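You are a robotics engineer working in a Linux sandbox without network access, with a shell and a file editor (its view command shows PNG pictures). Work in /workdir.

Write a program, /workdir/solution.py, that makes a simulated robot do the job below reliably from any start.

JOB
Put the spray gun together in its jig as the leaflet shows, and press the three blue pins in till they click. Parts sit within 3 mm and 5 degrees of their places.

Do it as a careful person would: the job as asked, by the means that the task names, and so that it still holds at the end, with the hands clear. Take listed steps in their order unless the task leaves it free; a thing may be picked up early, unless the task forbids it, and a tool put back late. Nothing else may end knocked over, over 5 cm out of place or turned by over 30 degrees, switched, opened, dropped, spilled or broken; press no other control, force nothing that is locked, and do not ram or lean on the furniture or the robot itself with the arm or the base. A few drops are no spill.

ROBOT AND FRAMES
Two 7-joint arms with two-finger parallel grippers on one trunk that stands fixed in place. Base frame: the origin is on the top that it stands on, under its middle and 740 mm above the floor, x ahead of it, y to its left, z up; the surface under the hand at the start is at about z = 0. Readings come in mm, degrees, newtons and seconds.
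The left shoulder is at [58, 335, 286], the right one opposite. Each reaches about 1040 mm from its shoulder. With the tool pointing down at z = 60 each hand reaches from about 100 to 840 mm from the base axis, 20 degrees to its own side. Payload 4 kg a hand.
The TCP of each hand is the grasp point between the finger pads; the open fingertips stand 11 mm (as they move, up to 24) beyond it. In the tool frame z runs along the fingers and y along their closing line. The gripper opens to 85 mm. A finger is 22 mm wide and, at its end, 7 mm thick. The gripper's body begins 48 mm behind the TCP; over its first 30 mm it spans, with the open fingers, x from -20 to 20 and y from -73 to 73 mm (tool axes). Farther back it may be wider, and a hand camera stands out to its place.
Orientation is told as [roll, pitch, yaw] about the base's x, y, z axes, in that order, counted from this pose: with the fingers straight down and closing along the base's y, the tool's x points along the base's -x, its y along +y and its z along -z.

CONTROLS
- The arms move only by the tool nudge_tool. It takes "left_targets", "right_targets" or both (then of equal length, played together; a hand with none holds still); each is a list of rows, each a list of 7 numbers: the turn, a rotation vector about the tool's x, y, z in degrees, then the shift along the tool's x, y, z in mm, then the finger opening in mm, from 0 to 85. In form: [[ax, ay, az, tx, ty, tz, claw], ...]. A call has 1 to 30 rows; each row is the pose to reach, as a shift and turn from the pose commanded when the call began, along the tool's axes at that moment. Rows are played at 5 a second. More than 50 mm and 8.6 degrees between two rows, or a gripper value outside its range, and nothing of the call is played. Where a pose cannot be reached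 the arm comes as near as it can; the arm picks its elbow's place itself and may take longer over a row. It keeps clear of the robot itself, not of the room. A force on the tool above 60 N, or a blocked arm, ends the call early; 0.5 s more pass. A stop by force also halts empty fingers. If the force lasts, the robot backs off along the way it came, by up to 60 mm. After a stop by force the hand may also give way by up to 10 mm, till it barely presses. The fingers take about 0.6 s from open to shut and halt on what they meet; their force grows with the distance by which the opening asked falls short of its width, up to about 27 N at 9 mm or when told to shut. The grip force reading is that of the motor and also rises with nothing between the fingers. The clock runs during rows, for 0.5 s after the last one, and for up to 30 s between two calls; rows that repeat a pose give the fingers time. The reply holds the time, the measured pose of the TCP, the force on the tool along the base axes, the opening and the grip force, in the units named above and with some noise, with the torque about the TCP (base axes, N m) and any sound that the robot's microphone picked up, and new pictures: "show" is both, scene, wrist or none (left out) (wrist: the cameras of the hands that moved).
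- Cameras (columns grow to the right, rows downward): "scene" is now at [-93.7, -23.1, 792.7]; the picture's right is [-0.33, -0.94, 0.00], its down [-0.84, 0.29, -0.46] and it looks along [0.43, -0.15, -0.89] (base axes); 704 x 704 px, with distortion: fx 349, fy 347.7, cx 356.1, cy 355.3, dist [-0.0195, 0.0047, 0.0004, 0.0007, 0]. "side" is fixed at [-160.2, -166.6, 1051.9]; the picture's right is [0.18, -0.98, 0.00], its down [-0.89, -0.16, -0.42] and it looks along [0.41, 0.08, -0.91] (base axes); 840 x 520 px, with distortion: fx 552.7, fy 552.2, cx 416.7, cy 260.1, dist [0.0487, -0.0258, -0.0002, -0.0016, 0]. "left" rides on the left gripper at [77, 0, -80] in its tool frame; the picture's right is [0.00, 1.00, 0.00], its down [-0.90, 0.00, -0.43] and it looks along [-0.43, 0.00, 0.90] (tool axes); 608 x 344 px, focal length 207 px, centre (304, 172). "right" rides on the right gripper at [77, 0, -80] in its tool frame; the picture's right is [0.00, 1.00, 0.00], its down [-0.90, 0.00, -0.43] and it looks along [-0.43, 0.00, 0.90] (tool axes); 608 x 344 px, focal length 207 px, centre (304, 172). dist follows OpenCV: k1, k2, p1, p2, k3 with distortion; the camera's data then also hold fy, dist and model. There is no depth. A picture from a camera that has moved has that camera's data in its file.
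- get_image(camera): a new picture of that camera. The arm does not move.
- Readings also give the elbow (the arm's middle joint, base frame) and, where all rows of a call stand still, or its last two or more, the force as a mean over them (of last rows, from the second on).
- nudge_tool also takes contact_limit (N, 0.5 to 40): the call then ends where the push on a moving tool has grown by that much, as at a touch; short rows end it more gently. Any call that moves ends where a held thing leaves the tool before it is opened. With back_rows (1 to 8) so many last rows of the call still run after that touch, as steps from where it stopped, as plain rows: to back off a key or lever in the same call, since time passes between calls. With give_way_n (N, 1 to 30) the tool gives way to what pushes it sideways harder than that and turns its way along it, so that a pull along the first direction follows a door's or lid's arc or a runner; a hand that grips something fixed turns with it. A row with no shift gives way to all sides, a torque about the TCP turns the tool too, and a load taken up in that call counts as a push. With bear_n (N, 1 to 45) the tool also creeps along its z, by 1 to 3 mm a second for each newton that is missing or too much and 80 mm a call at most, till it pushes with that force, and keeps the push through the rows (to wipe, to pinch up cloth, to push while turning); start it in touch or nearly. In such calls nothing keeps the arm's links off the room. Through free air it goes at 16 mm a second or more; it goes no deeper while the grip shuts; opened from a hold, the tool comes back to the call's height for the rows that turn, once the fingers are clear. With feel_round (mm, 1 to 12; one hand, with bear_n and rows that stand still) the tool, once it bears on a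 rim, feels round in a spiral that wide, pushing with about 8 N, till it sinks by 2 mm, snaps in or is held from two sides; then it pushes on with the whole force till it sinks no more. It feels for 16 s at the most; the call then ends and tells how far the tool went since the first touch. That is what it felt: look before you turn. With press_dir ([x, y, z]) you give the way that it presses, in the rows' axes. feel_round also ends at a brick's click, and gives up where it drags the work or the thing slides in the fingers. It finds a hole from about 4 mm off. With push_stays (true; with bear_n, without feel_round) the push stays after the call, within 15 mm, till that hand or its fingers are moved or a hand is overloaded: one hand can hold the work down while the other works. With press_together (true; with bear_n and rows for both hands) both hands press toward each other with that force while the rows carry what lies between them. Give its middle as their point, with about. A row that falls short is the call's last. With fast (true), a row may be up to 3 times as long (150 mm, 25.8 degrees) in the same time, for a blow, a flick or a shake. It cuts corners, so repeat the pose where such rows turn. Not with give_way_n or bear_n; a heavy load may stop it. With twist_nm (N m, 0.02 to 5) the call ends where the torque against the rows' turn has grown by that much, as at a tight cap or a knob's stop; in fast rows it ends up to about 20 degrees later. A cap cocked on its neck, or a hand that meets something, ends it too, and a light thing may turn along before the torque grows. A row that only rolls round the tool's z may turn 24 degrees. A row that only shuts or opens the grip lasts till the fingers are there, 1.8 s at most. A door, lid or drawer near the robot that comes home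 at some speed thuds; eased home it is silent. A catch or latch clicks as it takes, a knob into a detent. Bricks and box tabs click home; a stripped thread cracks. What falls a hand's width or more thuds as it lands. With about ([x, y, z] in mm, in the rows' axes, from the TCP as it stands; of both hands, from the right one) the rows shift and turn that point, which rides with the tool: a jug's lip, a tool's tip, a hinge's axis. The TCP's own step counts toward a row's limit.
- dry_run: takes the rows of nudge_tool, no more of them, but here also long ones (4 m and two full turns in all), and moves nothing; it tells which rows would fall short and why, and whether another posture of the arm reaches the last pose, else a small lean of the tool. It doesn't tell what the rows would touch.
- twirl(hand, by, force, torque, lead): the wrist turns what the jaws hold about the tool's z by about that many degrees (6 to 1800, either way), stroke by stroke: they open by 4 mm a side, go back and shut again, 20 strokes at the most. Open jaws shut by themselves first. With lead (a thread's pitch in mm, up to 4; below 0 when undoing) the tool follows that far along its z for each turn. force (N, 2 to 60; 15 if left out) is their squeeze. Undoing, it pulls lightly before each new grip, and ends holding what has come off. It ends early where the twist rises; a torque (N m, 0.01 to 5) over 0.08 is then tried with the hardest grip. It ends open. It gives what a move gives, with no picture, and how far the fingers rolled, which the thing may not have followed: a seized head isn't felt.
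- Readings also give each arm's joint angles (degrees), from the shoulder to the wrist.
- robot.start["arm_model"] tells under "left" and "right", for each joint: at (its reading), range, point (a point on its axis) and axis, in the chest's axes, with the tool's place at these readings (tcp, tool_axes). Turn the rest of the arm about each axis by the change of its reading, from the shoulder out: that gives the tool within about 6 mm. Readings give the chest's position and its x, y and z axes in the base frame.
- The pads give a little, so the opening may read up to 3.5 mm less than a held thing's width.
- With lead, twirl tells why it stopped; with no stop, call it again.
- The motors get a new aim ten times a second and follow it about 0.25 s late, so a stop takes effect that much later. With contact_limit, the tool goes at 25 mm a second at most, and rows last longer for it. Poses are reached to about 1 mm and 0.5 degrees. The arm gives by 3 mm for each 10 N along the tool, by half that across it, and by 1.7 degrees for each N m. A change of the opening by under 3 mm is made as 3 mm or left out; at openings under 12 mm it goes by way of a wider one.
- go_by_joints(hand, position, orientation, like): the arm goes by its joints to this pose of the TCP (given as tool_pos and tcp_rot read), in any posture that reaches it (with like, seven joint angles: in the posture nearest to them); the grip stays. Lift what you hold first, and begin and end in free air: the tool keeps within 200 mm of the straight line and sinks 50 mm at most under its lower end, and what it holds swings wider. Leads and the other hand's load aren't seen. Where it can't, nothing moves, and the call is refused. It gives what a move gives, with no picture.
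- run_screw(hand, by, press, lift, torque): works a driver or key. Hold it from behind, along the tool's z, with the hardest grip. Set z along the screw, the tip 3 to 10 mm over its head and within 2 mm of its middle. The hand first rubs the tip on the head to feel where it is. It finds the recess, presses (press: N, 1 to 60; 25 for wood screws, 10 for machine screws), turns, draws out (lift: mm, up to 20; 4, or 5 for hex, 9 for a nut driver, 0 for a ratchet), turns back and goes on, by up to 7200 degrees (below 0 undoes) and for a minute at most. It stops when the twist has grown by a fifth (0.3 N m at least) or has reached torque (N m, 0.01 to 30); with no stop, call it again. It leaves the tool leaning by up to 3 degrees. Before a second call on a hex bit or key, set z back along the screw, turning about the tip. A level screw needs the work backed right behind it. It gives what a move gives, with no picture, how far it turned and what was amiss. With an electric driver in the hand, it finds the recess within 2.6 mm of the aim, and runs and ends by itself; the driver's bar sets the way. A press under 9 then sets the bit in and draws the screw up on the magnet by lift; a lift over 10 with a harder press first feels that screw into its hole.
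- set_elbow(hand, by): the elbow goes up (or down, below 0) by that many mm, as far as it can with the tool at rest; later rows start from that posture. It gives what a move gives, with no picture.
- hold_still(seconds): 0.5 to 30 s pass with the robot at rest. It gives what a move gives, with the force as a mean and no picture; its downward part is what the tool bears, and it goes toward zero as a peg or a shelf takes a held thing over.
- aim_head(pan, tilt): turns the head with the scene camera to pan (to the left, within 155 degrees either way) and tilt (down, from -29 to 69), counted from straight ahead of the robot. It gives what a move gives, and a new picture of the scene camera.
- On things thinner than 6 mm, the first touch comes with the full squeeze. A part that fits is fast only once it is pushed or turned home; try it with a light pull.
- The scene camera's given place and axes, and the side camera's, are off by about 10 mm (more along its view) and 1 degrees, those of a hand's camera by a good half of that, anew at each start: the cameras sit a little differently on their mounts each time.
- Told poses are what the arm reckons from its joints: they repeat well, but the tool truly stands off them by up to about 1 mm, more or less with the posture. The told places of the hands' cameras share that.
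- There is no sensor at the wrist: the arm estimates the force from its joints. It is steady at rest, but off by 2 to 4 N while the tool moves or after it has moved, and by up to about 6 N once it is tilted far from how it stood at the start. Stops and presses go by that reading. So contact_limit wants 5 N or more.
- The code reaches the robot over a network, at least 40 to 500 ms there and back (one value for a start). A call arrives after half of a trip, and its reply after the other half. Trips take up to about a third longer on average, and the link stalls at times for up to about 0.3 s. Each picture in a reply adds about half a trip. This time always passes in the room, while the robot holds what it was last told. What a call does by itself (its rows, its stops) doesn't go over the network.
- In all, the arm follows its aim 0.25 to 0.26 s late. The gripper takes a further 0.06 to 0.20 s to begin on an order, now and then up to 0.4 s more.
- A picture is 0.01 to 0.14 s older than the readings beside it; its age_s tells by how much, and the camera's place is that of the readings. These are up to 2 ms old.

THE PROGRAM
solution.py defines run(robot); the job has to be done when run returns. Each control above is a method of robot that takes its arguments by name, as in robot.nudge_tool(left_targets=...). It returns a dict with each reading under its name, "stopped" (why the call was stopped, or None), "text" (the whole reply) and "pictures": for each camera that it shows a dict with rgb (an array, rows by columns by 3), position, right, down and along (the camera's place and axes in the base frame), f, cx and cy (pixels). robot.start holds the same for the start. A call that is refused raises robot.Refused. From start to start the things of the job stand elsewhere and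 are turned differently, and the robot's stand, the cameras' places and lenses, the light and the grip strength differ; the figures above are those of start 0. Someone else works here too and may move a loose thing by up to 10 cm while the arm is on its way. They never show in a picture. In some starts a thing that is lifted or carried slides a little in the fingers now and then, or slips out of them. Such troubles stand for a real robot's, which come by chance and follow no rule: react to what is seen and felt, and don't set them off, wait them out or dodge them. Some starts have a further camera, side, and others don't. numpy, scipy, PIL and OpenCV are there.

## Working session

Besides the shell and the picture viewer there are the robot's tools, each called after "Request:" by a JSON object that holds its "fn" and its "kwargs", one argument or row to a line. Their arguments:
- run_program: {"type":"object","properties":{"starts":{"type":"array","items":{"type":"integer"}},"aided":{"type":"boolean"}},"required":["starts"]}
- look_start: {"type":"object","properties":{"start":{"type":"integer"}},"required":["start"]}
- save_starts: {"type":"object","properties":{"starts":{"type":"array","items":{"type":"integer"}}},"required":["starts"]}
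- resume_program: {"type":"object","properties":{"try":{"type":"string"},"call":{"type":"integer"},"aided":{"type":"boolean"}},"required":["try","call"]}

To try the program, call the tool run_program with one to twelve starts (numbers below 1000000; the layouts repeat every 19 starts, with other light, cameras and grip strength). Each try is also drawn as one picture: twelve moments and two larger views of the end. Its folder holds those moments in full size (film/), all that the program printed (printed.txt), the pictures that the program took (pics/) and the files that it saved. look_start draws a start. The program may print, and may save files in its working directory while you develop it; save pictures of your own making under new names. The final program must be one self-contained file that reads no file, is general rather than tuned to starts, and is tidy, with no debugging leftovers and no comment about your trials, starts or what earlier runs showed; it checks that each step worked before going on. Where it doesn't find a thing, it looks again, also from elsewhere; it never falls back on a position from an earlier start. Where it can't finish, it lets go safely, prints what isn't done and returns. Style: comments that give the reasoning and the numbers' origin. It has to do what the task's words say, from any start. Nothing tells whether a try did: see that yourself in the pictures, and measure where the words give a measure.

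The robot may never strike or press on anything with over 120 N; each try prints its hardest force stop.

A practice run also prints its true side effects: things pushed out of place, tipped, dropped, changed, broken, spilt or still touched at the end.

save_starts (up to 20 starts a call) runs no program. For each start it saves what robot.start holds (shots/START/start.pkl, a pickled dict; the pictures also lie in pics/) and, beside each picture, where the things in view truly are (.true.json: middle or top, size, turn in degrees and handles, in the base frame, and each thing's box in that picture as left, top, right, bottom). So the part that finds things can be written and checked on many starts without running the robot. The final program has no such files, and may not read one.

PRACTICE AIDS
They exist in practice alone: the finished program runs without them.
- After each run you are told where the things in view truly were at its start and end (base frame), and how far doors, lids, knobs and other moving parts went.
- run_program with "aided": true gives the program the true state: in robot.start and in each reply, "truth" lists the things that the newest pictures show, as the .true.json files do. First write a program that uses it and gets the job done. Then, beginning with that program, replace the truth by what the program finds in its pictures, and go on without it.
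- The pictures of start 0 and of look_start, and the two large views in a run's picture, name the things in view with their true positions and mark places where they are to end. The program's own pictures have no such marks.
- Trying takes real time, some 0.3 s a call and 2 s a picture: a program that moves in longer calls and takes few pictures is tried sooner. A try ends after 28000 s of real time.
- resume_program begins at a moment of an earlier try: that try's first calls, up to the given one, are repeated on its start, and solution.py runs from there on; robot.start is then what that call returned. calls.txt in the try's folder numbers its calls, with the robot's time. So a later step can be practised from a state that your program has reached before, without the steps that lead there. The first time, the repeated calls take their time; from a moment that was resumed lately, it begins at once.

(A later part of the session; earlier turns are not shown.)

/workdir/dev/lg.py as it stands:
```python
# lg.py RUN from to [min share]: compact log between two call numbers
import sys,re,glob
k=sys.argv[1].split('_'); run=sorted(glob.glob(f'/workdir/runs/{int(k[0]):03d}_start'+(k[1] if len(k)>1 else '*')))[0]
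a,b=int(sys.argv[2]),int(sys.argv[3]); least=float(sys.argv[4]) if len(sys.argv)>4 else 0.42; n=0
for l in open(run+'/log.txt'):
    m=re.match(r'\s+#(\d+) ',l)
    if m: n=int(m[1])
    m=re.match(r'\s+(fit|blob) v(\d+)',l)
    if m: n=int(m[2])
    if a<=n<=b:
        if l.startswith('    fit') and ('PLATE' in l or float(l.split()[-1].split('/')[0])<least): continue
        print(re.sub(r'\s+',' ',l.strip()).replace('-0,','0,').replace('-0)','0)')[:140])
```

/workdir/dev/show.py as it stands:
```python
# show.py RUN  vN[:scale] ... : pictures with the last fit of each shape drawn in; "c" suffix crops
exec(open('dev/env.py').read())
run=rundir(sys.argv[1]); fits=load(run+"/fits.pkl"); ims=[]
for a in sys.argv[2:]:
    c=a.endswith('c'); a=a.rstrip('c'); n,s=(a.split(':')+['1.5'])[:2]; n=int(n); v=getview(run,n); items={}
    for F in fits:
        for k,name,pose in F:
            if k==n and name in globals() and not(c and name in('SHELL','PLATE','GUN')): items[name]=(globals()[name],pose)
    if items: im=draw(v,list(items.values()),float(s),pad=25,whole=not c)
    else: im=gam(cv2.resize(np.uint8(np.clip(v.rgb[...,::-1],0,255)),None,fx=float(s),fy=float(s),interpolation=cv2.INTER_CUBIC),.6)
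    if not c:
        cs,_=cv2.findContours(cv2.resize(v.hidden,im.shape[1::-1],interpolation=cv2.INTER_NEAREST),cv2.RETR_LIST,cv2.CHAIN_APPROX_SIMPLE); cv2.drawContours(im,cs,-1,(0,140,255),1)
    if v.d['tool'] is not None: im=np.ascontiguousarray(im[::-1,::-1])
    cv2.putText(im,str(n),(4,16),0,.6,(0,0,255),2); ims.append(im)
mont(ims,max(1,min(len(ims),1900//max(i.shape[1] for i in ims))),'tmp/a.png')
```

```bash
cd /workdir; python3 dev/lg.py 22_35 46 102 0.4 | grep -v " go " | cut -c1-135; python3 dev/show.py 22_35 58:3c 62:3c 69:3c 74:3c 83:3c 85:3c 174:3c
```

```text
blob v46 (457.4,19.0,5.5|[ 0. 0. -87.8]) moved [ 3.3 -3.9] 0.27 coiled 0.24
blob v46 (457.3,18.1,5.5|[ -0. -0. -90.7]) moved [-1. -3.9] 0.27 coiled 0.21
blob v46 (457.3,18.1,5.5|[ -0. -0. -90.4]) moved [ 0.7 -4. ] 0.27 coiled 0.20
blob v46 (351.2,72.9,25.5|[ 0. 0. -84.9]) moved [-0.1 -0.1] 0.72 coiled 0.81
options (351.2,72.9,25.5|[ 0. 0. -84.9]) 0 rD0:1.4 rD1:1.4 lD0:8.1 lD1:8.1
blob v48 (351.8,73.2,25.5|[ 0. 0. -85.8]) moved [0.6 0.3] 0.82 coiled 0.88
#49 119s r nu (351.8,73.4,47.2|94,0,0) gap 18.9 F[-1, 1, -1]
#50 120s r nu (351.7,73.4,47.1|94,0,0) gap 10.8 F[-1, 1, -1]
#51 122s r nu (351.4,72.7,74.3|94,0,0) gap 10.8 F[-3, 1, -2] off[-0.5 -0.7 -0.3]
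TRUTH trigger spring [352, 73, 53, -86, 1]
TRUTH trigger spring [319, -143, 53, -89, 1]
TRUTH trigger spring [436, -174, 16, -117, 165]
#54 127s r nu (376.4,-182.2,124.8|91,0,0) gap 0.0 F[-2, 2, -2]
TRAVEL FAILED 51 (419.5,-228.1,74.4|90,0,0) stopped (right hand): the held thing left the tool
Setback: stopped (right hand): the held thing left the tool.
#55 128s r nu (376.4,-182.2,124.7|91,0,0) gap 5.9 F[-2, 2, -2]
#56 131s r nu (376.1,-182.6,169.7|91,0,0) gap 85.3 F[-2, 1, -3]
===== spring at call 56
blob v58 (419.4,-228.6,19.5|[ 0. 0. -89.9]) moved [0. 0.] 0.0 coiled 0.23
sits spring False
options (376.4,-182.4,5.5|[0. 0. 0.]) 120 rD0:3.3 rD1:3.4 lD0:11.6 lD1:11.6
blob v60 (348.2,-76.3,5.5|[ -0. -0. -166.5]) moved [-0.9 -0.2] 0.3 coiled 0.25
blob v60 (461.6,-249.2,11.5|[ -0. -0. -91.1]) moved [ 0.5 -2.5] 0.38 coiled 0.05
blob v60 (461.0,-208.0,11.5|[ -0. -0. -91.2]) moved [-0.9 -2. ] 0.32 coiled 0.27
blob v60 (436.5,-173.8,15.5|[ -0. -0. -115.3]) moved [0.6 0.5] 0.71 coiled 0.87
options (436.5,-173.8,15.5|[ -0. -0. -115.3]) 0 rF21:33.8 rF15:34.1 rF7:35.1 rF10:35.3
blob v63 (439.2,-174.3,15.5|[ -0. -0. -110.2]) moved [ 2.7 -0.5] 0.53 coiled 0.70
#64 152s r nu (427.9,-170.7,38.8|-20,0,-30) gap 34.8 F[-1, 2, 2]
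#65 154s r nu (427.9,-168.6,39.3|-20,0,-30) gap 27.5 F[1, 5, 3]
TRUTH trigger spring [442, -174, 15, -104, 150]
Setback: the fingers didn't close on the spring.
#66 155s r nu (428.0,-170.5,38.4|-20,0,-30) gap 34.0 F[-1, 4, 3]
#67 158s r nu (419.8,-167.6,80.3|-20,0,-30) gap 85.3 F[2, 1, 2]
===== spring at call 67
blob v70 (420.0,-228.4,19.8|[ -0. -0. -90.3]) moved [0. 0.] 0.0 coiled 0.35
sits spring False
options (439.2,-174.3,15.5|[ -0. -0. -110.2]) 120 rD0:3.4 rD1:3.4 lD0:11.9 lD1:11.9
blob v72 (387.5,-66.0,5.5|[ -0. -0. -164.9]) moved [ 0.4 -0.2] 0.29 coiled 0.20
blob v72 (443.2,-173.9,15.5|[ -0. -0. -100.3]) moved [-0.1 -0. ] 0.81 coiled 0.53
blob v72 (443.2,-174.0,15.5|[ -0. -0. -100.2]) moved [-0.6 -0.2] 0.81 coiled 0.54
options (443.2,-174.0,15.5|[ -0. -0. -100.2]) 0 rF15:37.5 rF13:38.4 rF7:38.9 rF10:38.9
blob v76 (442.3,-173.2,15.5|[ -0. -0. -99.6]) moved [-0.9 0.8] 0.67 coiled 0.79
#77 182s r nu (431.3,-171.2,38.4|170,0,30) gap 35.6 F[-1, 0, 2]
#78 188s r nu (431.0,-168.5,38.8|170,-1,30) gap 25.9 F[-1, 6, 3]
TRUTH trigger spring [445, -171, 18, -97, 138]
#79 190s r nu (430.5,-171.3,74.7|170,0,30) gap 0.0 F[1, 1, -3] off[-9.6 5.4 23.8]
TRUTH safety catch [298, -272, 24, -93, 4]
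TRUTH trigger [356, -248, 25, -91, 4]
TRUTH trigger spring [445, -179, 26, -117, 94]
TRUTH gun shell [366, -247, 26, -92, 4]
Setback: the spring slipped out of the fingers.
#80 191s r nu (430.5,-171.3,74.7|170,0,30) gap 5.9 F[1, 1, -2] off[-9.6 5.3 23.8]
#81 194s r nu (421.8,-169.7,118.0|171,0,30) gap 85.3 F[0, 1, -1]
===== spring at call 81
blob v83 (420.8,-227.3,19.4|[ -0. -0. -90.8]) moved [0. 0.] 0.0 coiled 0.23
sits spring False
options (442.3,-173.2,5.5|[0. 0. 0.]) 120 rD1:6.8 rD0:7.5 lD0:14.9 lD1:14.9
blob v85 (558.8,-248.5,5.5|[ -0. -0. -98.9]) moved [ 0.1 -8.4] 0.52 coiled 0.10
blob v85 (445.5,-179.0,15.5|[ -0. -0. -114.9]) moved [0. 0.1] 0.8 coiled 0.76
options (445.5,-179.0,15.5|[ -0. -0. -114.9]) 0 rF20:33.4 rF7:36.5 rF10:36.6 rF18:38.4
blob v87 (445.0,-179.1,15.5|[ -0. -0. -115.8]) moved [-0.5 -0. ] 0.79 coiled 0.63
#88 212s r nu (456.7,-183.7,51.6|-26,1,30) gap 35.6 F[-1, 1, 0] TOUCH
TRUTH trigger spring [444, -179, 25, -116, 88]
Setback: the fingers don't get down to the spring.
#89 213s r nu (455.7,-183.8,51.2|-26,0,30) gap 41.6 F[-2, 0, -2]
TRUTH safety catch [299, -274, 24, -92, 4]
#90 216s r nu (463.8,-187.7,93.5|-26,0,30) gap 85.3 F[-4, 1, -1]
===== spring at call 90
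blob v92 (420.7,-227.0,19.7|[ -0. -0. -90.2]) moved [0. 0.] 0.0 coiled 0.18
sits spring False
options (445.0,-179.1,15.5|[ -0. -0. -115.8]) 120 rD1:3.5 rD0:3.5 lD0:12.0 lD1:12.0
blob v94 (401.4,-62.3,5.5|[ -0. -0. -165.9]) moved [-0. 0.3] 0.34 coiled 0.09
blob v94 (445.3,-177.2,15.5|[ -0. -0. -131.6]) moved [2.3 1. ] 0.59 coiled 0.51
options (445.3,-177.2,15.5|[ -0. -0. -131.6]) 0 rF20:35.2 rD1:37.2 rD0:37.2 rF18:37.9
blob v100 (451.4,-176.1,15.5|[ -0. -0. -153.4]) moved [6.1 1.1] 0.45 coiled 0.16
Setback: the spring isn't where it was.
===== spring at call 100
blob v102 (420.2,-228.2,19.4|[ -0. -0. -90.8]) moved [0. 0.] 0.0 coiled 0.15
sits spring False
options (445.3,-177.2,15.5|[ -0. -0. -131.6]) 120 rD1:4.2 rD0:4.2 lD0:12.7 lD1:12.7Traceback (most recent call last):
  File "/workdir/dev/show.py", line 5, in <module>
    c=a.endswith('c'); a=a.rstrip('c'); n,s=(a.split(':')+['1.5'])[:2]; n=int(n); v=getview(run,n); items={}
                                                                                    ~~~~~~~^^^^^^^
  File "<string>", line 22, in getview
  File "/workdir/dev/vw.py", line 2, in load
    def load(f): return pickle.load(open(f,'rb'))
                                    ~~~~^^^^^^^^
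FileNotFoundError: [Errno 2] No such file or directory: 'runs/022_start35/v062.pkl'
```

View /workdir/runs/022_start35/film.png

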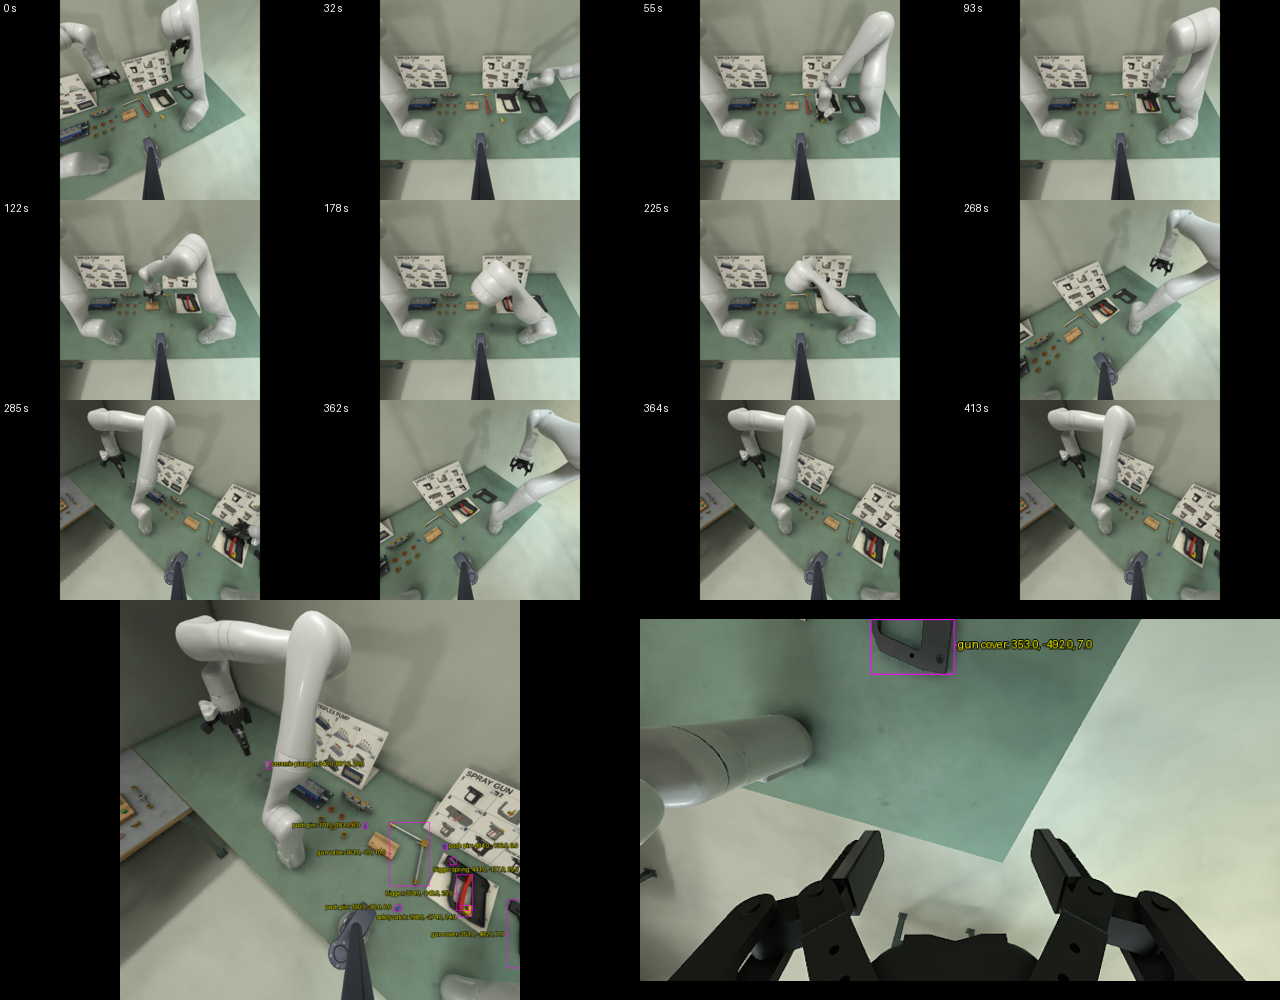

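```bash
cd /workdir; ls; wc -l src/*.py; cat src/j_job.py
```

```text
dev
pics
runs
shots
solution.py
src
start0
tmp
    73 src/a_head.py
   255 src/b_vision.py
   111 src/c_parts.py
   130 src/d_body.py
   121 src/e_room.py
   264 src/f_arm.py
   167 src/g_grips.py
   238 src/h_station.py
   226 src/i_find.py
   496 src/j_job.py
  2081 total


# ----------------------------------------------------------------------------
# The job.
# ----------------------------------------------------------------------------

TOUCH = 8  # N; the force reading itself strays by up to 4 N on the move
CARRY = TOP + 14  # the height of a load's underside on its way
HOME = TOP + 4.4  # the top of a pin's head once it has clicked
TRIES = 10  # for each part
# Where a part that doesn't go down is tried next, in steps of twice its play: along the
# pads, where it can slide unseen, and across them.
PROBES = np.array([(0, 0), (1, 0), (-1, 0), (0, 1), (0, -1), (2, 0), (-2, 0)])

# A way to take a part that lies at pose; with no place, it only gets to a better spot.
Way = collections.namedtuple("Way", "cost arm grip place pose")


def hover(tool):
    """The pose from which the hand looks before it grips: 45 mm up, and back if it leans."""
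    return shifted(tool, 27 * UP - 18 * tool[:3, 2])


class Job:
    def __init__(self, station):
        self.station, self.finder = station, Finder(station)
        self.arm = station.arms[0]
        self.grip = None  # the one in use
        self.last = {}  # part: where it was last known to be
        self.attempt = None  # the arm and the tool's pose that it is working toward
        self.setbacks = []  # the attempts that have failed
        self.misses = collections.Counter()  # part: how often it didn't go down

    # Choosing.

    def take_over(self, arm):
        self.arm = arm
        self.station.use(arm)

    def rooms(self):
        return {arm: self.station.room(arm) for arm in self.station.arms}

    def over_jig(self, part, pose):
        return self.station.jig_distance(carry(pose, part.shape.middle)) < 0

    def distaste(self, arm, tool):
        """A cost for what is like a failed attempt: the same place for the fingers, or for the arm."""
        cost = 0
        for other, failed in self.setbacks:
            distance, angle = apart(tool, failed)
            cost += max(1 - distance / 40, 0) * (3 * (tool[:3, 1] @ failed[:3, 1]) ** 2
                                                 + 6 * (arm is other) * max(1 - angle / 45, 0))
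        return cost

    def grip_cost(self, arm, pose, grip, room, above=0):
        """How bad it is to grip, or to let go of, a part at this pose."""
        if not grip.suits(pose):
            return np.inf
        tool = grip.tool(pose)
        cost = arm.cost(tool, room, hand_points(round(grip.opening)), above)
        if cost < np.inf:
            cost += 0.8 * arm.cost(hover(tool), room, SWEEP, above) + self.distaste(arm, tool)
        return cost

    def ways_in(self, part, rooms):
        """Each arm and grip with which the part can be put in, with the best place for it."""
        ways = []
        for arm, grip in itertools.product(rooms, part.grips):
            costs = [self.grip_cost(arm, self.station.jig @ place, grip, rooms[arm], TOP + 9)
                     for place in part.places]
            if min(costs) < np.inf:
                ways.append(Way(min(costs) + grip.cost, arm, grip, part.places[np.argmin(costs)], None))
        if not ways:
            raise Mishap(f"no arm reaches the place of the {part.name}")
        return ways

    def options(self, part, pose, above=0):
        """The ways to pick the part up, the best first; what is below above isn't minded."""
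        rooms = self.rooms()
        ways = self.ways_in(part, rooms)
        detour = 13 + min(way.cost for way in ways)
        if part is COVER_PART and self.over_jig(part, pose):
            ways = []  # it has to come off first, for a look at what it hides
        ways += [Way(detour + grip.cost, arm, grip, None, None)
                 for arm in rooms for grip in (*part.ferry, *part.passing)]
        # What stands on end can be taken from any side.
        poses = [pose @ frame(turn=(turn, 0, 0)) for turn in range(0, 360, 30 if part.stands(pose) else 360)]
        change = {arm: 3 * (arm is not self.arm) + 2 * (arm.mount is None) for arm in rooms}
        return sorted((way._replace(pose=pose, cost=way.cost + change[way.arm] + self.grip_cost(
            way.arm, pose, way.grip, rooms[way.arm], above)) for way in ways for pose in poses),
            key=lambda way: way.cost)

    def stage(self, part):
        """A free spot on the bench where the load can be put for an easy pick."""
        station, rooms, carrier, grip = self.station, self.rooms(), self.arm, self.grip
        pose = carrier.pose @ carrier.load[1]
        ways = self.ways_in(part, rooms) if grip.rest == 0 else [
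            Way(0, carrier, other, None, None) for other in (*part.ferry, *part.passing)
            if other.rest == 0 or other in part.passing]
        free = distance_to(~station.bench.bare | (rooms[carrier].close > 0))
        spots = GRID[::20, ::20][free[::20, ::20] > 25]
        spots = spots[spots[:, 0] > 110]  # beside the stand the arms are cramped
        goal = (carry(pose, part.shape.middle) + station.jig[:3, 3]) / 2
        appeal = np.minimum(free[cells(spots)], 90) / 8 - np.linalg.norm(spots - goal, axis=1) / 40
        best, count = (np.inf, None), 0
        for spot, yaw in itertools.product(spots[np.argsort(-appeal)], range(0, 360, 30)):
            target = flat(*spot[:2], yaw) @ part.lying_at(0, grip.rest)
            if free[cells(carry(target, part.shape.corners))].min() < 20:
                continue
            count += 1
            if count > 500 or (count > 100 and best[0] < 6):
                break
            cost = self.grip_cost(carrier, target, grip, rooms[carrier]) + apart(pose, target)[1] / 200
            if cost < best[0]:
                cost += min(way.cost + 3 * (way.arm is not carrier)
                            + self.grip_cost(way.arm, target, way.grip, rooms[way.arm]) for way in ways)
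                if cost < best[0]:
                    best = cost, target
        if best[1] is None:
            raise Mishap(f"there is no free spot for the {part.name}")
        return best[1]

    # Looking and taking.

    def look_at(self, shape, pose, first):
        """A picture from above that the shape fills well; by the arm first, if that can."""
        station, spot, distance = self.station, carry(pose, shape.middle), 150 + shape.size / 2
        for arm in sorted(station.arms, key=lambda arm: arm is not first):
            if station.lookout(arm, spot, distance, station.room(arm, passing=True))[1] is not None:
                self.take_over(arm)
                return station.look(arm, spot, distance)
        raise Mishap("no hand can get to look there")

    def find(self, part):
        """The part's pose, from a close look."""
        station, tried = self.station, []
        for guess in self.finder.guesses(part, self.last.get(part)):
            spot = carry(guess, part.shape.middle)
            if any(np.linalg.norm((spot - other)[:2]) < 50 for other in tried):
                continue
            tried.append(spot)
            way = self.options(part, guess, 120)[0]
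            try:
                view = self.look_at(part.shape, guess, way.arm if way.cost < np.inf else self.arm)
            except Mishap:
                continue
            pose = self.finder.spot(part, view, spot, 140)
            if pose is not None:
                self.last[part] = pose
                return pose
            station.take_in(view, radius=1.2 * view.eye[2])
        raise Mishap(f"the {part.name} isn't to be seen")

    def sight(self, part, pose):
        """The part's pose from just above it; a pin that is to go in is also seen from the side."""
        arm, station = self.arm, self.station
        self.attempt = arm, self.grip.tool(pose)
        stops, views = [hover(self.attempt[1])], [self.finder.proof] * (part.shape is not PIN)
        if part.shape is PIN and self.grip in part.grips:
            room = station.room(arm, passing=True)
            sides = [stops[0] @ frame(way) for way in box((0,), (110, -110), (-20, -55))]
            costs = [arm.cost(side, room, hand_points(85)) for side in sides]
            if min(costs) < 10:
                stops.insert(0, sides[np.argmin(costs)])
        views += [station.view_from(arm, stop) for stop in stops]
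        seen, share = self.finder.locate(part, views, pose)
        if share < SURE:
            raise Mishap(f"the {part.name} isn't where it was")
        self.last[part] = seen
        return seen

    def grasp(self, part, arm, grip, pose, doubt=0):
        """Shut the fingers on the part, which is at this pose; its width is unsure by doubt."""
        arm.set_fingers(0)
        if arm.gap < 2 or abs(arm.gap + 1 - grip.width) > 3 + doubt:  # the pads give by up to 3.5 mm
            raise Mishap(f"the fingers didn't close on the {part.name}")
        # The closing fingers centre the part, and turn it till it lies along the pads.
        tips = frame(tip_beyond(grip.width) * UP)
        miss = inverse(arm.pose @ tips) @ pose @ grip.pose @ tips
        miss = frame(miss[:3, 3] * [1, 0, 1], turn_of(miss) * [0, 1, 0])
        arm.load = part.shape, tips @ miss @ inverse(grip.pose @ tips)

    def pick(self, part, pose):
        """Come down on the part from just above, grip it and lift it."""
        arm, grip = self.arm, self.grip
        tool = grip.tool(pose)
        stopped = arm.nudge((hover(tool), 85, 10), (hover(tool), grip.opening, 1),
                            (shifted(tool, 22 * UP), grip.opening, 5), (tool, grip.opening, 3),
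                            contact_limit=TOUCH)
        if stopped and 2 < apart(arm.pose, tool)[0] < 8:  # the hand backs off from a graze on the bench
            arm.nudge((shifted(tool, UP), grip.opening, 1.5), contact_limit=TOUCH)
        if apart(arm.pose, tool)[0] > 2.5:
            raise Mishap(f"the fingers don't get down to the {part.name}")
        self.grasp(part, arm, grip, pose)
        self.finder.forget(part, pose)
        self.lift(part)

    def lift(self, part):
        arm = self.arm
        rise = CARRY - carry(arm.pose, arm.skin())[:, 2].min()
        arm.nudge((shifted(arm.aim, 6 * UP), 0, 3), (shifted(arm.aim, max(rise, 7) * UP), 0, 12))
        self.check_hold(part)

    def holds(self):
        return self.arm.load is not None and self.arm.gap > 2

    def check_hold(self, part):
        if not self.holds():
            raise Mishap(f"the {part.name} slipped out of the fingers")

    def see_load(self, part, view):
        """Measure how the part sits in the fingers.

        It can slide and turn only along the pads, and the valve can roll on its pipe.
        """
        arm = self.arm
        tool, held, pinch = arm.pose, arm.load[1], (tip_beyond(arm.gap) - 4) * UP
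        sigma = (0.4, 0.1, 0.5, 2, 1.2, 0.3) if part is VALVE_PART else (1, 0.1, 0.7, 0.3, 3, 0.5)
        pose, share = fit_part(part, [view], lambda x: tool @ about(pinch, x[:3], x[3:]) @ held, sigma)
        if share > SURE:
            arm.load = part.shape, inverse(tool) @ pose

    def hand_over(self, part, taker):
        """Stand the toppled trigger up: it is rolled half way, and the other hand takes it on."""
        station, giver = self.station, self.arm
        rooms = {arm: station.room(arm, passing=True) for arm in station.arms}
        rooms[taker].balls = rooms[taker].balls[:len(KEEP_OFF)]  # the giver will be elsewhere
        # The grips have to be 65 mm apart, with the cameras outward.
        ahead = (self.grip.pose[1, 3] < -60) * 2 - 1
        grips = [grip for grip in part.ferry if (grip.pose[1, 3] - self.grip.pose[1, 3]) * ahead > 65
                 and grip.pose[1, 0] * ahead > 0.9]

        back, held = frame(-60 * UP), giver.load[1]

        def cost_of(arm, tool, room, points):
            """Each hand has to be able to stand there, and to back away."""
            return arm.cost(tool, room, points) + arm.cost(tool @ back, room, hand_points(30))

        def best_grip(pose, room):
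            costs = [grip.cost + cost_of(taker, pose @ grip.pose, room, hand_points(30)) for grip in grips]
            return min(costs), grips[np.argmin(costs)]

        offers = []
        for spot, yaw, roll in itertools.product(box(range(250, 600, 100), (-120, 0, 120), (85, 130, 180)),
                                                 range(0, 360, 45), (45, -45, 90, -90)):
            pose = frame(spot, yaw * UP) @ frame(turn=(0, roll, 0)) @ frame(-part.shape.middle)
            if max((pose @ inverse(held))[2, 2], -pose[2, 2]) < 0.1:  # no tool points up
                offers.append((cost_of(giver, pose @ inverse(held), rooms[giver], giver.skin())
                               + spot[2] / 25 + 5 * (station.jig_distance(spot) < 60), pose))
        offers = sorted(offers, key=lambda offer: offer[0])[:60]
        _, pose = min(offers, key=lambda offer: offer[0] + best_grip(offer[1], rooms[taker])[0])
        giver.travel(pose @ inverse(held))
        self.see_load(part, station.view(giver))
        station.parked.discard(taker)
        pose = giver.pose @ giver.load[1]
        cost, grip = best_grip(pose, station.room(taker, passing=True))
        if cost == np.inf:
            raise Mishap(f"the other hand can't get at the {part.name}")
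        tool = pose @ grip.pose
        taker.set_fingers(30)
        taker.travel(tool @ back)
        try:
            if taker.nudge((tool, 30, 4), contact_limit=TOUCH):
                raise Mishap(f"the other hand met something on its way to the {part.name}")
            self.grasp(part, taker, grip, pose, 5)  # on its side, its hub can be taken for its tail
            self.arm, self.grip = taker, grip
        finally:
            # Whichever hand is left over lets go and backs away.
            idle = giver if self.arm is taker else taker
            idle.set_fingers(35)
            idle.load = None
            idle.nudge((idle.aim @ back, 35, 12))
        self.take_over(taker)

    # Putting.

    def bring(self, pose, rise):
        """Carry the load to at least rise mm over this pose."""
        arm = self.arm
        tool = pose @ inverse(arm.load[1])
        self.attempt = arm, tool
        arm.travel(shifted(tool, max(CARRY - carry(tool, arm.skin())[:, 2].min(), rise) * UP))

    def lower(self, part, pose, engage, limit=TOUCH):
        """Lower the load to this pose, slowly where it engages."""
        end = pose @ inverse(self.arm.load[1])
        legs = (engage + 3, 6), (max(engage - 6, 2), 1.5), (1.5, 3), (-0.3, 1)  # height, mm a row
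        self.arm.nudge(*[(shifted(end, rise * UP), 0, stride) for rise, stride in legs], contact_limit=limit)
        self.check_hold(part)

    def let_go(self):
        """Open the fingers a little, leave upward and open them fully."""
        arm = self.arm
        arm.set_fingers(arm.gap + 6)
        arm.load = None
        arm.nudge((shifted(arm.aim, 26 * UP), arm.opening, 8), (hover(arm.aim), arm.opening, 12),
                  (hover(arm.aim), 85, 1))

    def set_down(self, part):
        """Put the load on a good spot of the bench, and tell its pose there."""
        target = self.stage(part)
        self.bring(target, 11)
        self.check_hold(part)
        self.lower(part, shifted(target, 0.5 * UP), 3)
        self.last[part] = target
        self.let_go()
        return target

    def insert(self, part, place):
        """Put the load into its place, aiming by a picture that shows both."""
        arm, station = self.arm, self.station

        def is_down():
            self.check_hold(part)
            return (arm.pose @ arm.load[1] - station.jig @ place)[2, 3] < part.drop + part.snag

        # A cover that misses may turn what is under it, so that is seen to before each try.
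        for _ in range(1 if part is COVER_PART else len(PROBES)):
            self.bring(station.jig @ place, part.engage + 8)
            self.check_hold(part)
            view = station.view(arm)
            if part is not SPRING_PART:  # that lies in the fingers' shadow
                self.see_load(part, view)
            if part is not COVER_PART:  # that hides the jig
                station.see_jig(view, view.mask(part.shape, arm.pose @ arm.load[1], 5))
            along, across = 2 * part.play * PROBES[self.misses[part] % len(PROBES)]
            closing = unit(arm.pose[:3, 1] * [1, 1, 0])
            aside = along * np.cross(closing, UP) + across * closing + part.drop * UP
            # A pin's point has to bend the arm into line as it runs down the funnel of its hole.
            self.lower(part, shifted(station.jig @ place, aside), part.engage, TOUCH * (1 + (part.shape is PIN)))
            if part.shape is PIN and not is_down():
                arm.nudge((arm.aim, 0, 1), bear_n=9, feel_round=4, press_dir=(-arm.aim[2, :3]).tolist())
            if is_down():
                self.last[part], self.misses[part] = station.jig @ place, 0
                return self.let_go()
            self.misses[part] += 1
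            self.lift(part)
        raise Mishap(f"the {part.name} doesn't go down to its place")

    def press(self, part):
        """Push a pin that stands in its hole home, with the shut fingertips."""
        station, options = self.station, []
        hole, tips = (station.jig @ part.places[0])[:2, 3], frame(-tip_beyond(0) * UP)
        for (arm, room), yaw, lean in itertools.product(self.rooms().items(), range(0, 360, 30), (0, 15, -15)):
            # Leaning tips rest on the rim of the head's top, 4.35 mm from its middle.
            home = tool_pose((*hole, HOME + 4.35 * abs(np.tan(np.radians(lean)))), yaw, lean) @ tips
            cost = sum(arm.cost(shifted(home, rise * UP), room, hand_points(0), TOP + 9) for rise in (-5, 40))
            options.append((cost + abs(lean) / 4 + 6 * (arm is not self.arm) + self.distaste(arm, home)
                            + apart(home, arm.pose)[1] / 100, arm, home))
        _, arm, home = min(options, key=lambda option: option[0])
        self.take_over(arm)
        self.attempt = arm, home
        arm.travel(shifted(home, 40 * UP))
        arm.glide(shifted(home, 21 * UP), 0)
        for push in (22, 40):  # N; the arm gives by 0.3 mm for each
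            arm.nudge((shifted(home, -(0.3 * push + 2) * UP), 0, 1.5), contact_limit=push)
            # A pin that hasn't clicked stands 7 mm higher; with none, the tips are on the cover.
            level = abs(arm.pose[2, 3] - home[2, 3]) < 2.2
            if level and station.reply["heard"]:
                break
        arm.nudge((shifted(home, 36 * UP), 0, 8), (shifted(home, 36 * UP), 85, 1))
        if not level:
            raise Mishap(f"{part.name} doesn't click in")

    # Checking.

    def sits(self, part, view):
        """Whether the picture shows the part well inside the 3 mm and 5 degrees allowed.

        For a pin it is enough that it stands in its hole.
        """
        station = self.station
        station.see_jig(view, view.mask(part.shape, station.jig @ part.places[0], 4))
        place = station.jig @ part.places[0]
        if part.shape is PIN:
            seen, share = fit_blob(view, STUB, place, margin=25)
            return share > 0.55 and apart(seen, place)[0] < 7
        if part is SPRING_PART:  # its glints stray by 3 mm, but its pocket holds it to half that
            trigger = view.mask(TRIGGER, station.jig @ TRIGGER_PART.places[0], 1)
            seen, share = fit_blob(view, SPRING, place, trigger)
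            return share > SURE and apart(seen, place)[0] < 4.5 and apart(seen, place)[1] < 10
        seen, share = fit_near(part, [view], place, ASKEW if part.shape.size > 150 else LEVEL)
        # A height shows less surely than a place, but what rides on a rib is 4.5 mm up.
        shift = carry(seen - place, [(0, 0, 0), part.shape.middle]) * [1, 1, 0.7]
        return share > SURE and np.linalg.norm(shift, axis=1).max() < 2.4 and apart(seen, place)[1] < 4

    def seems_in(self, part):
        """The same, from a picture taken for the purpose."""
        return self.sits(part, self.look_at(part.shape, self.station.jig @ part.places[0], self.arm))

    def review(self, tool):
        """See that the inner parts still sit right, and where the jig is, before the cover hides them.

        The hand looks from over its pose with the cover, where the arm has the same error.
        """
        station = self.station
        self.attempt = self.arm, tool
        view = station.view_from(self.arm, shifted(tool, 70 * UP))
        for part in list(station.fitted):
            if not (self.sits(part, view) or self.seems_in(part)):
                del station.fitted[part]
                raise Mishap(f"the {part.name} has shifted")
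        station.see_jig(view)

    # The steps.

    def fetch(self, part):
        """Take the part and put it in; it is first moved if it lies badly for that."""
        station, pose = self.station, self.find(part)
        for _ in range(6):
            cost, arm, self.grip, place, planned = self.options(part, pose)[0]
            if cost == np.inf:
                raise Mishap(f"no hand can take the {part.name} as it lies")
            other = next(other for other in station.arms if other is not arm)
            if self.grip in part.passing and other.mount is None:
                self.take_over(other)
            if part is COVER_PART and place is not None:
                self.take_over(arm)
                self.review(self.grip.tool(station.jig @ place))
            self.take_over(arm)
            pose = self.sight(part, planned)
            if np.linalg.norm(carry(pose - planned, part.shape.middle)) > 5:
                continue  # another grip may suit it better
            self.pick(part, pose)
            if place is not None:
                return self.insert(part, place)
            if self.grip in part.passing:
                self.hand_over(part, other)
            target = self.set_down(part)
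            pose = self.finder.spot(part, station.view(self.arm), carry(target, part.shape.middle), 60)
            if pose is None:
                raise Mishap(f"the {part.name} isn't where it was put down")
            self.last[part] = pose
        raise Mishap(f"the {part.name} can't be brought into a good grip")

    def step(self, part):
        """One try at the leaflet's step for this part."""
        station, self.attempt = self.station, None
        if station.plate is None:
            station.survey()
            self.take_over(min(station.arms, key=lambda arm: np.linalg.norm(
                arm.chain.shoulder - station.jig[:3, 3])))
            next(self.finder.sightings(SPRING_PART, station.overviews), None)  # puts its block on the map
        # After a mishap over the jig, the part may be in its place all the same.
        if not (part in self.last and self.over_jig(part, self.last[part]) and self.seems_in(part)):
            self.fetch(part)
            self.grip = None
            if not self.sits(part, station.view(self.arm)):
                raise Mishap(f"the {part.name} doesn't seem to sit right")
        place = part.places[0]
        if part.shape is PIN:
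            self.press(part)
            place = shifted(place, (HOME - place[2, 3]) * UP)
        station.fitted[part] = place

    def recover(self, part):
        """Bring the hand into free air, empty, and note where the part may be."""
        arm = self.arm
        if self.attempt:
            self.setbacks.append(self.attempt)
        if self.holds():
            with contextlib.suppress(Mishap):
                self.set_down(part)
        self.grip = None
        if arm.load:  # a move ends where its load falls, so that lies about under the hand
            held = arm.pose @ arm.load[1]
            self.last[part] = part.lying_at(carry(held, part.shape.middle))
            if self.holds():  # with no better spot, it is lowered onto what is under it
                height = carry(held, part.shape.corners)[:, 2].min()
                arm.nudge((shifted(arm.aim, -height * UP), 0, max(2, height / 25)), contact_limit=TOUCH)
        if arm.load or arm.opening < 85:
            self.let_go()

    def assemble(self):
        """Take the steps in the leaflet's order, each till it works; gives the parts left over."""
        failures = collections.Counter()
        while True:
            left = [part for part in PARTS if part not in self.station.fitted]
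            if not left or failures[left[0]] == TRIES:
                return left
            try:
                self.step(left[0])
            except (Mishap, ArithmeticError, ValueError, cv2.error) as why:  # the others: a fit to nothing
                print(f"Setback: {why}.")
                failures[left[0]] += 1
                with contextlib.suppress(Mishap):
                    self.recover(left[0])


def run(robot):
    job = Job(Station(robot))
    left = job.assemble()
    if job.station.jig is not None:
        with contextlib.suppress(Mishap):
            job.station.park(job.arm)
    print("Not done: " + ", ".join(part.name for part in left) if left else "The spray gun is put together.")
```

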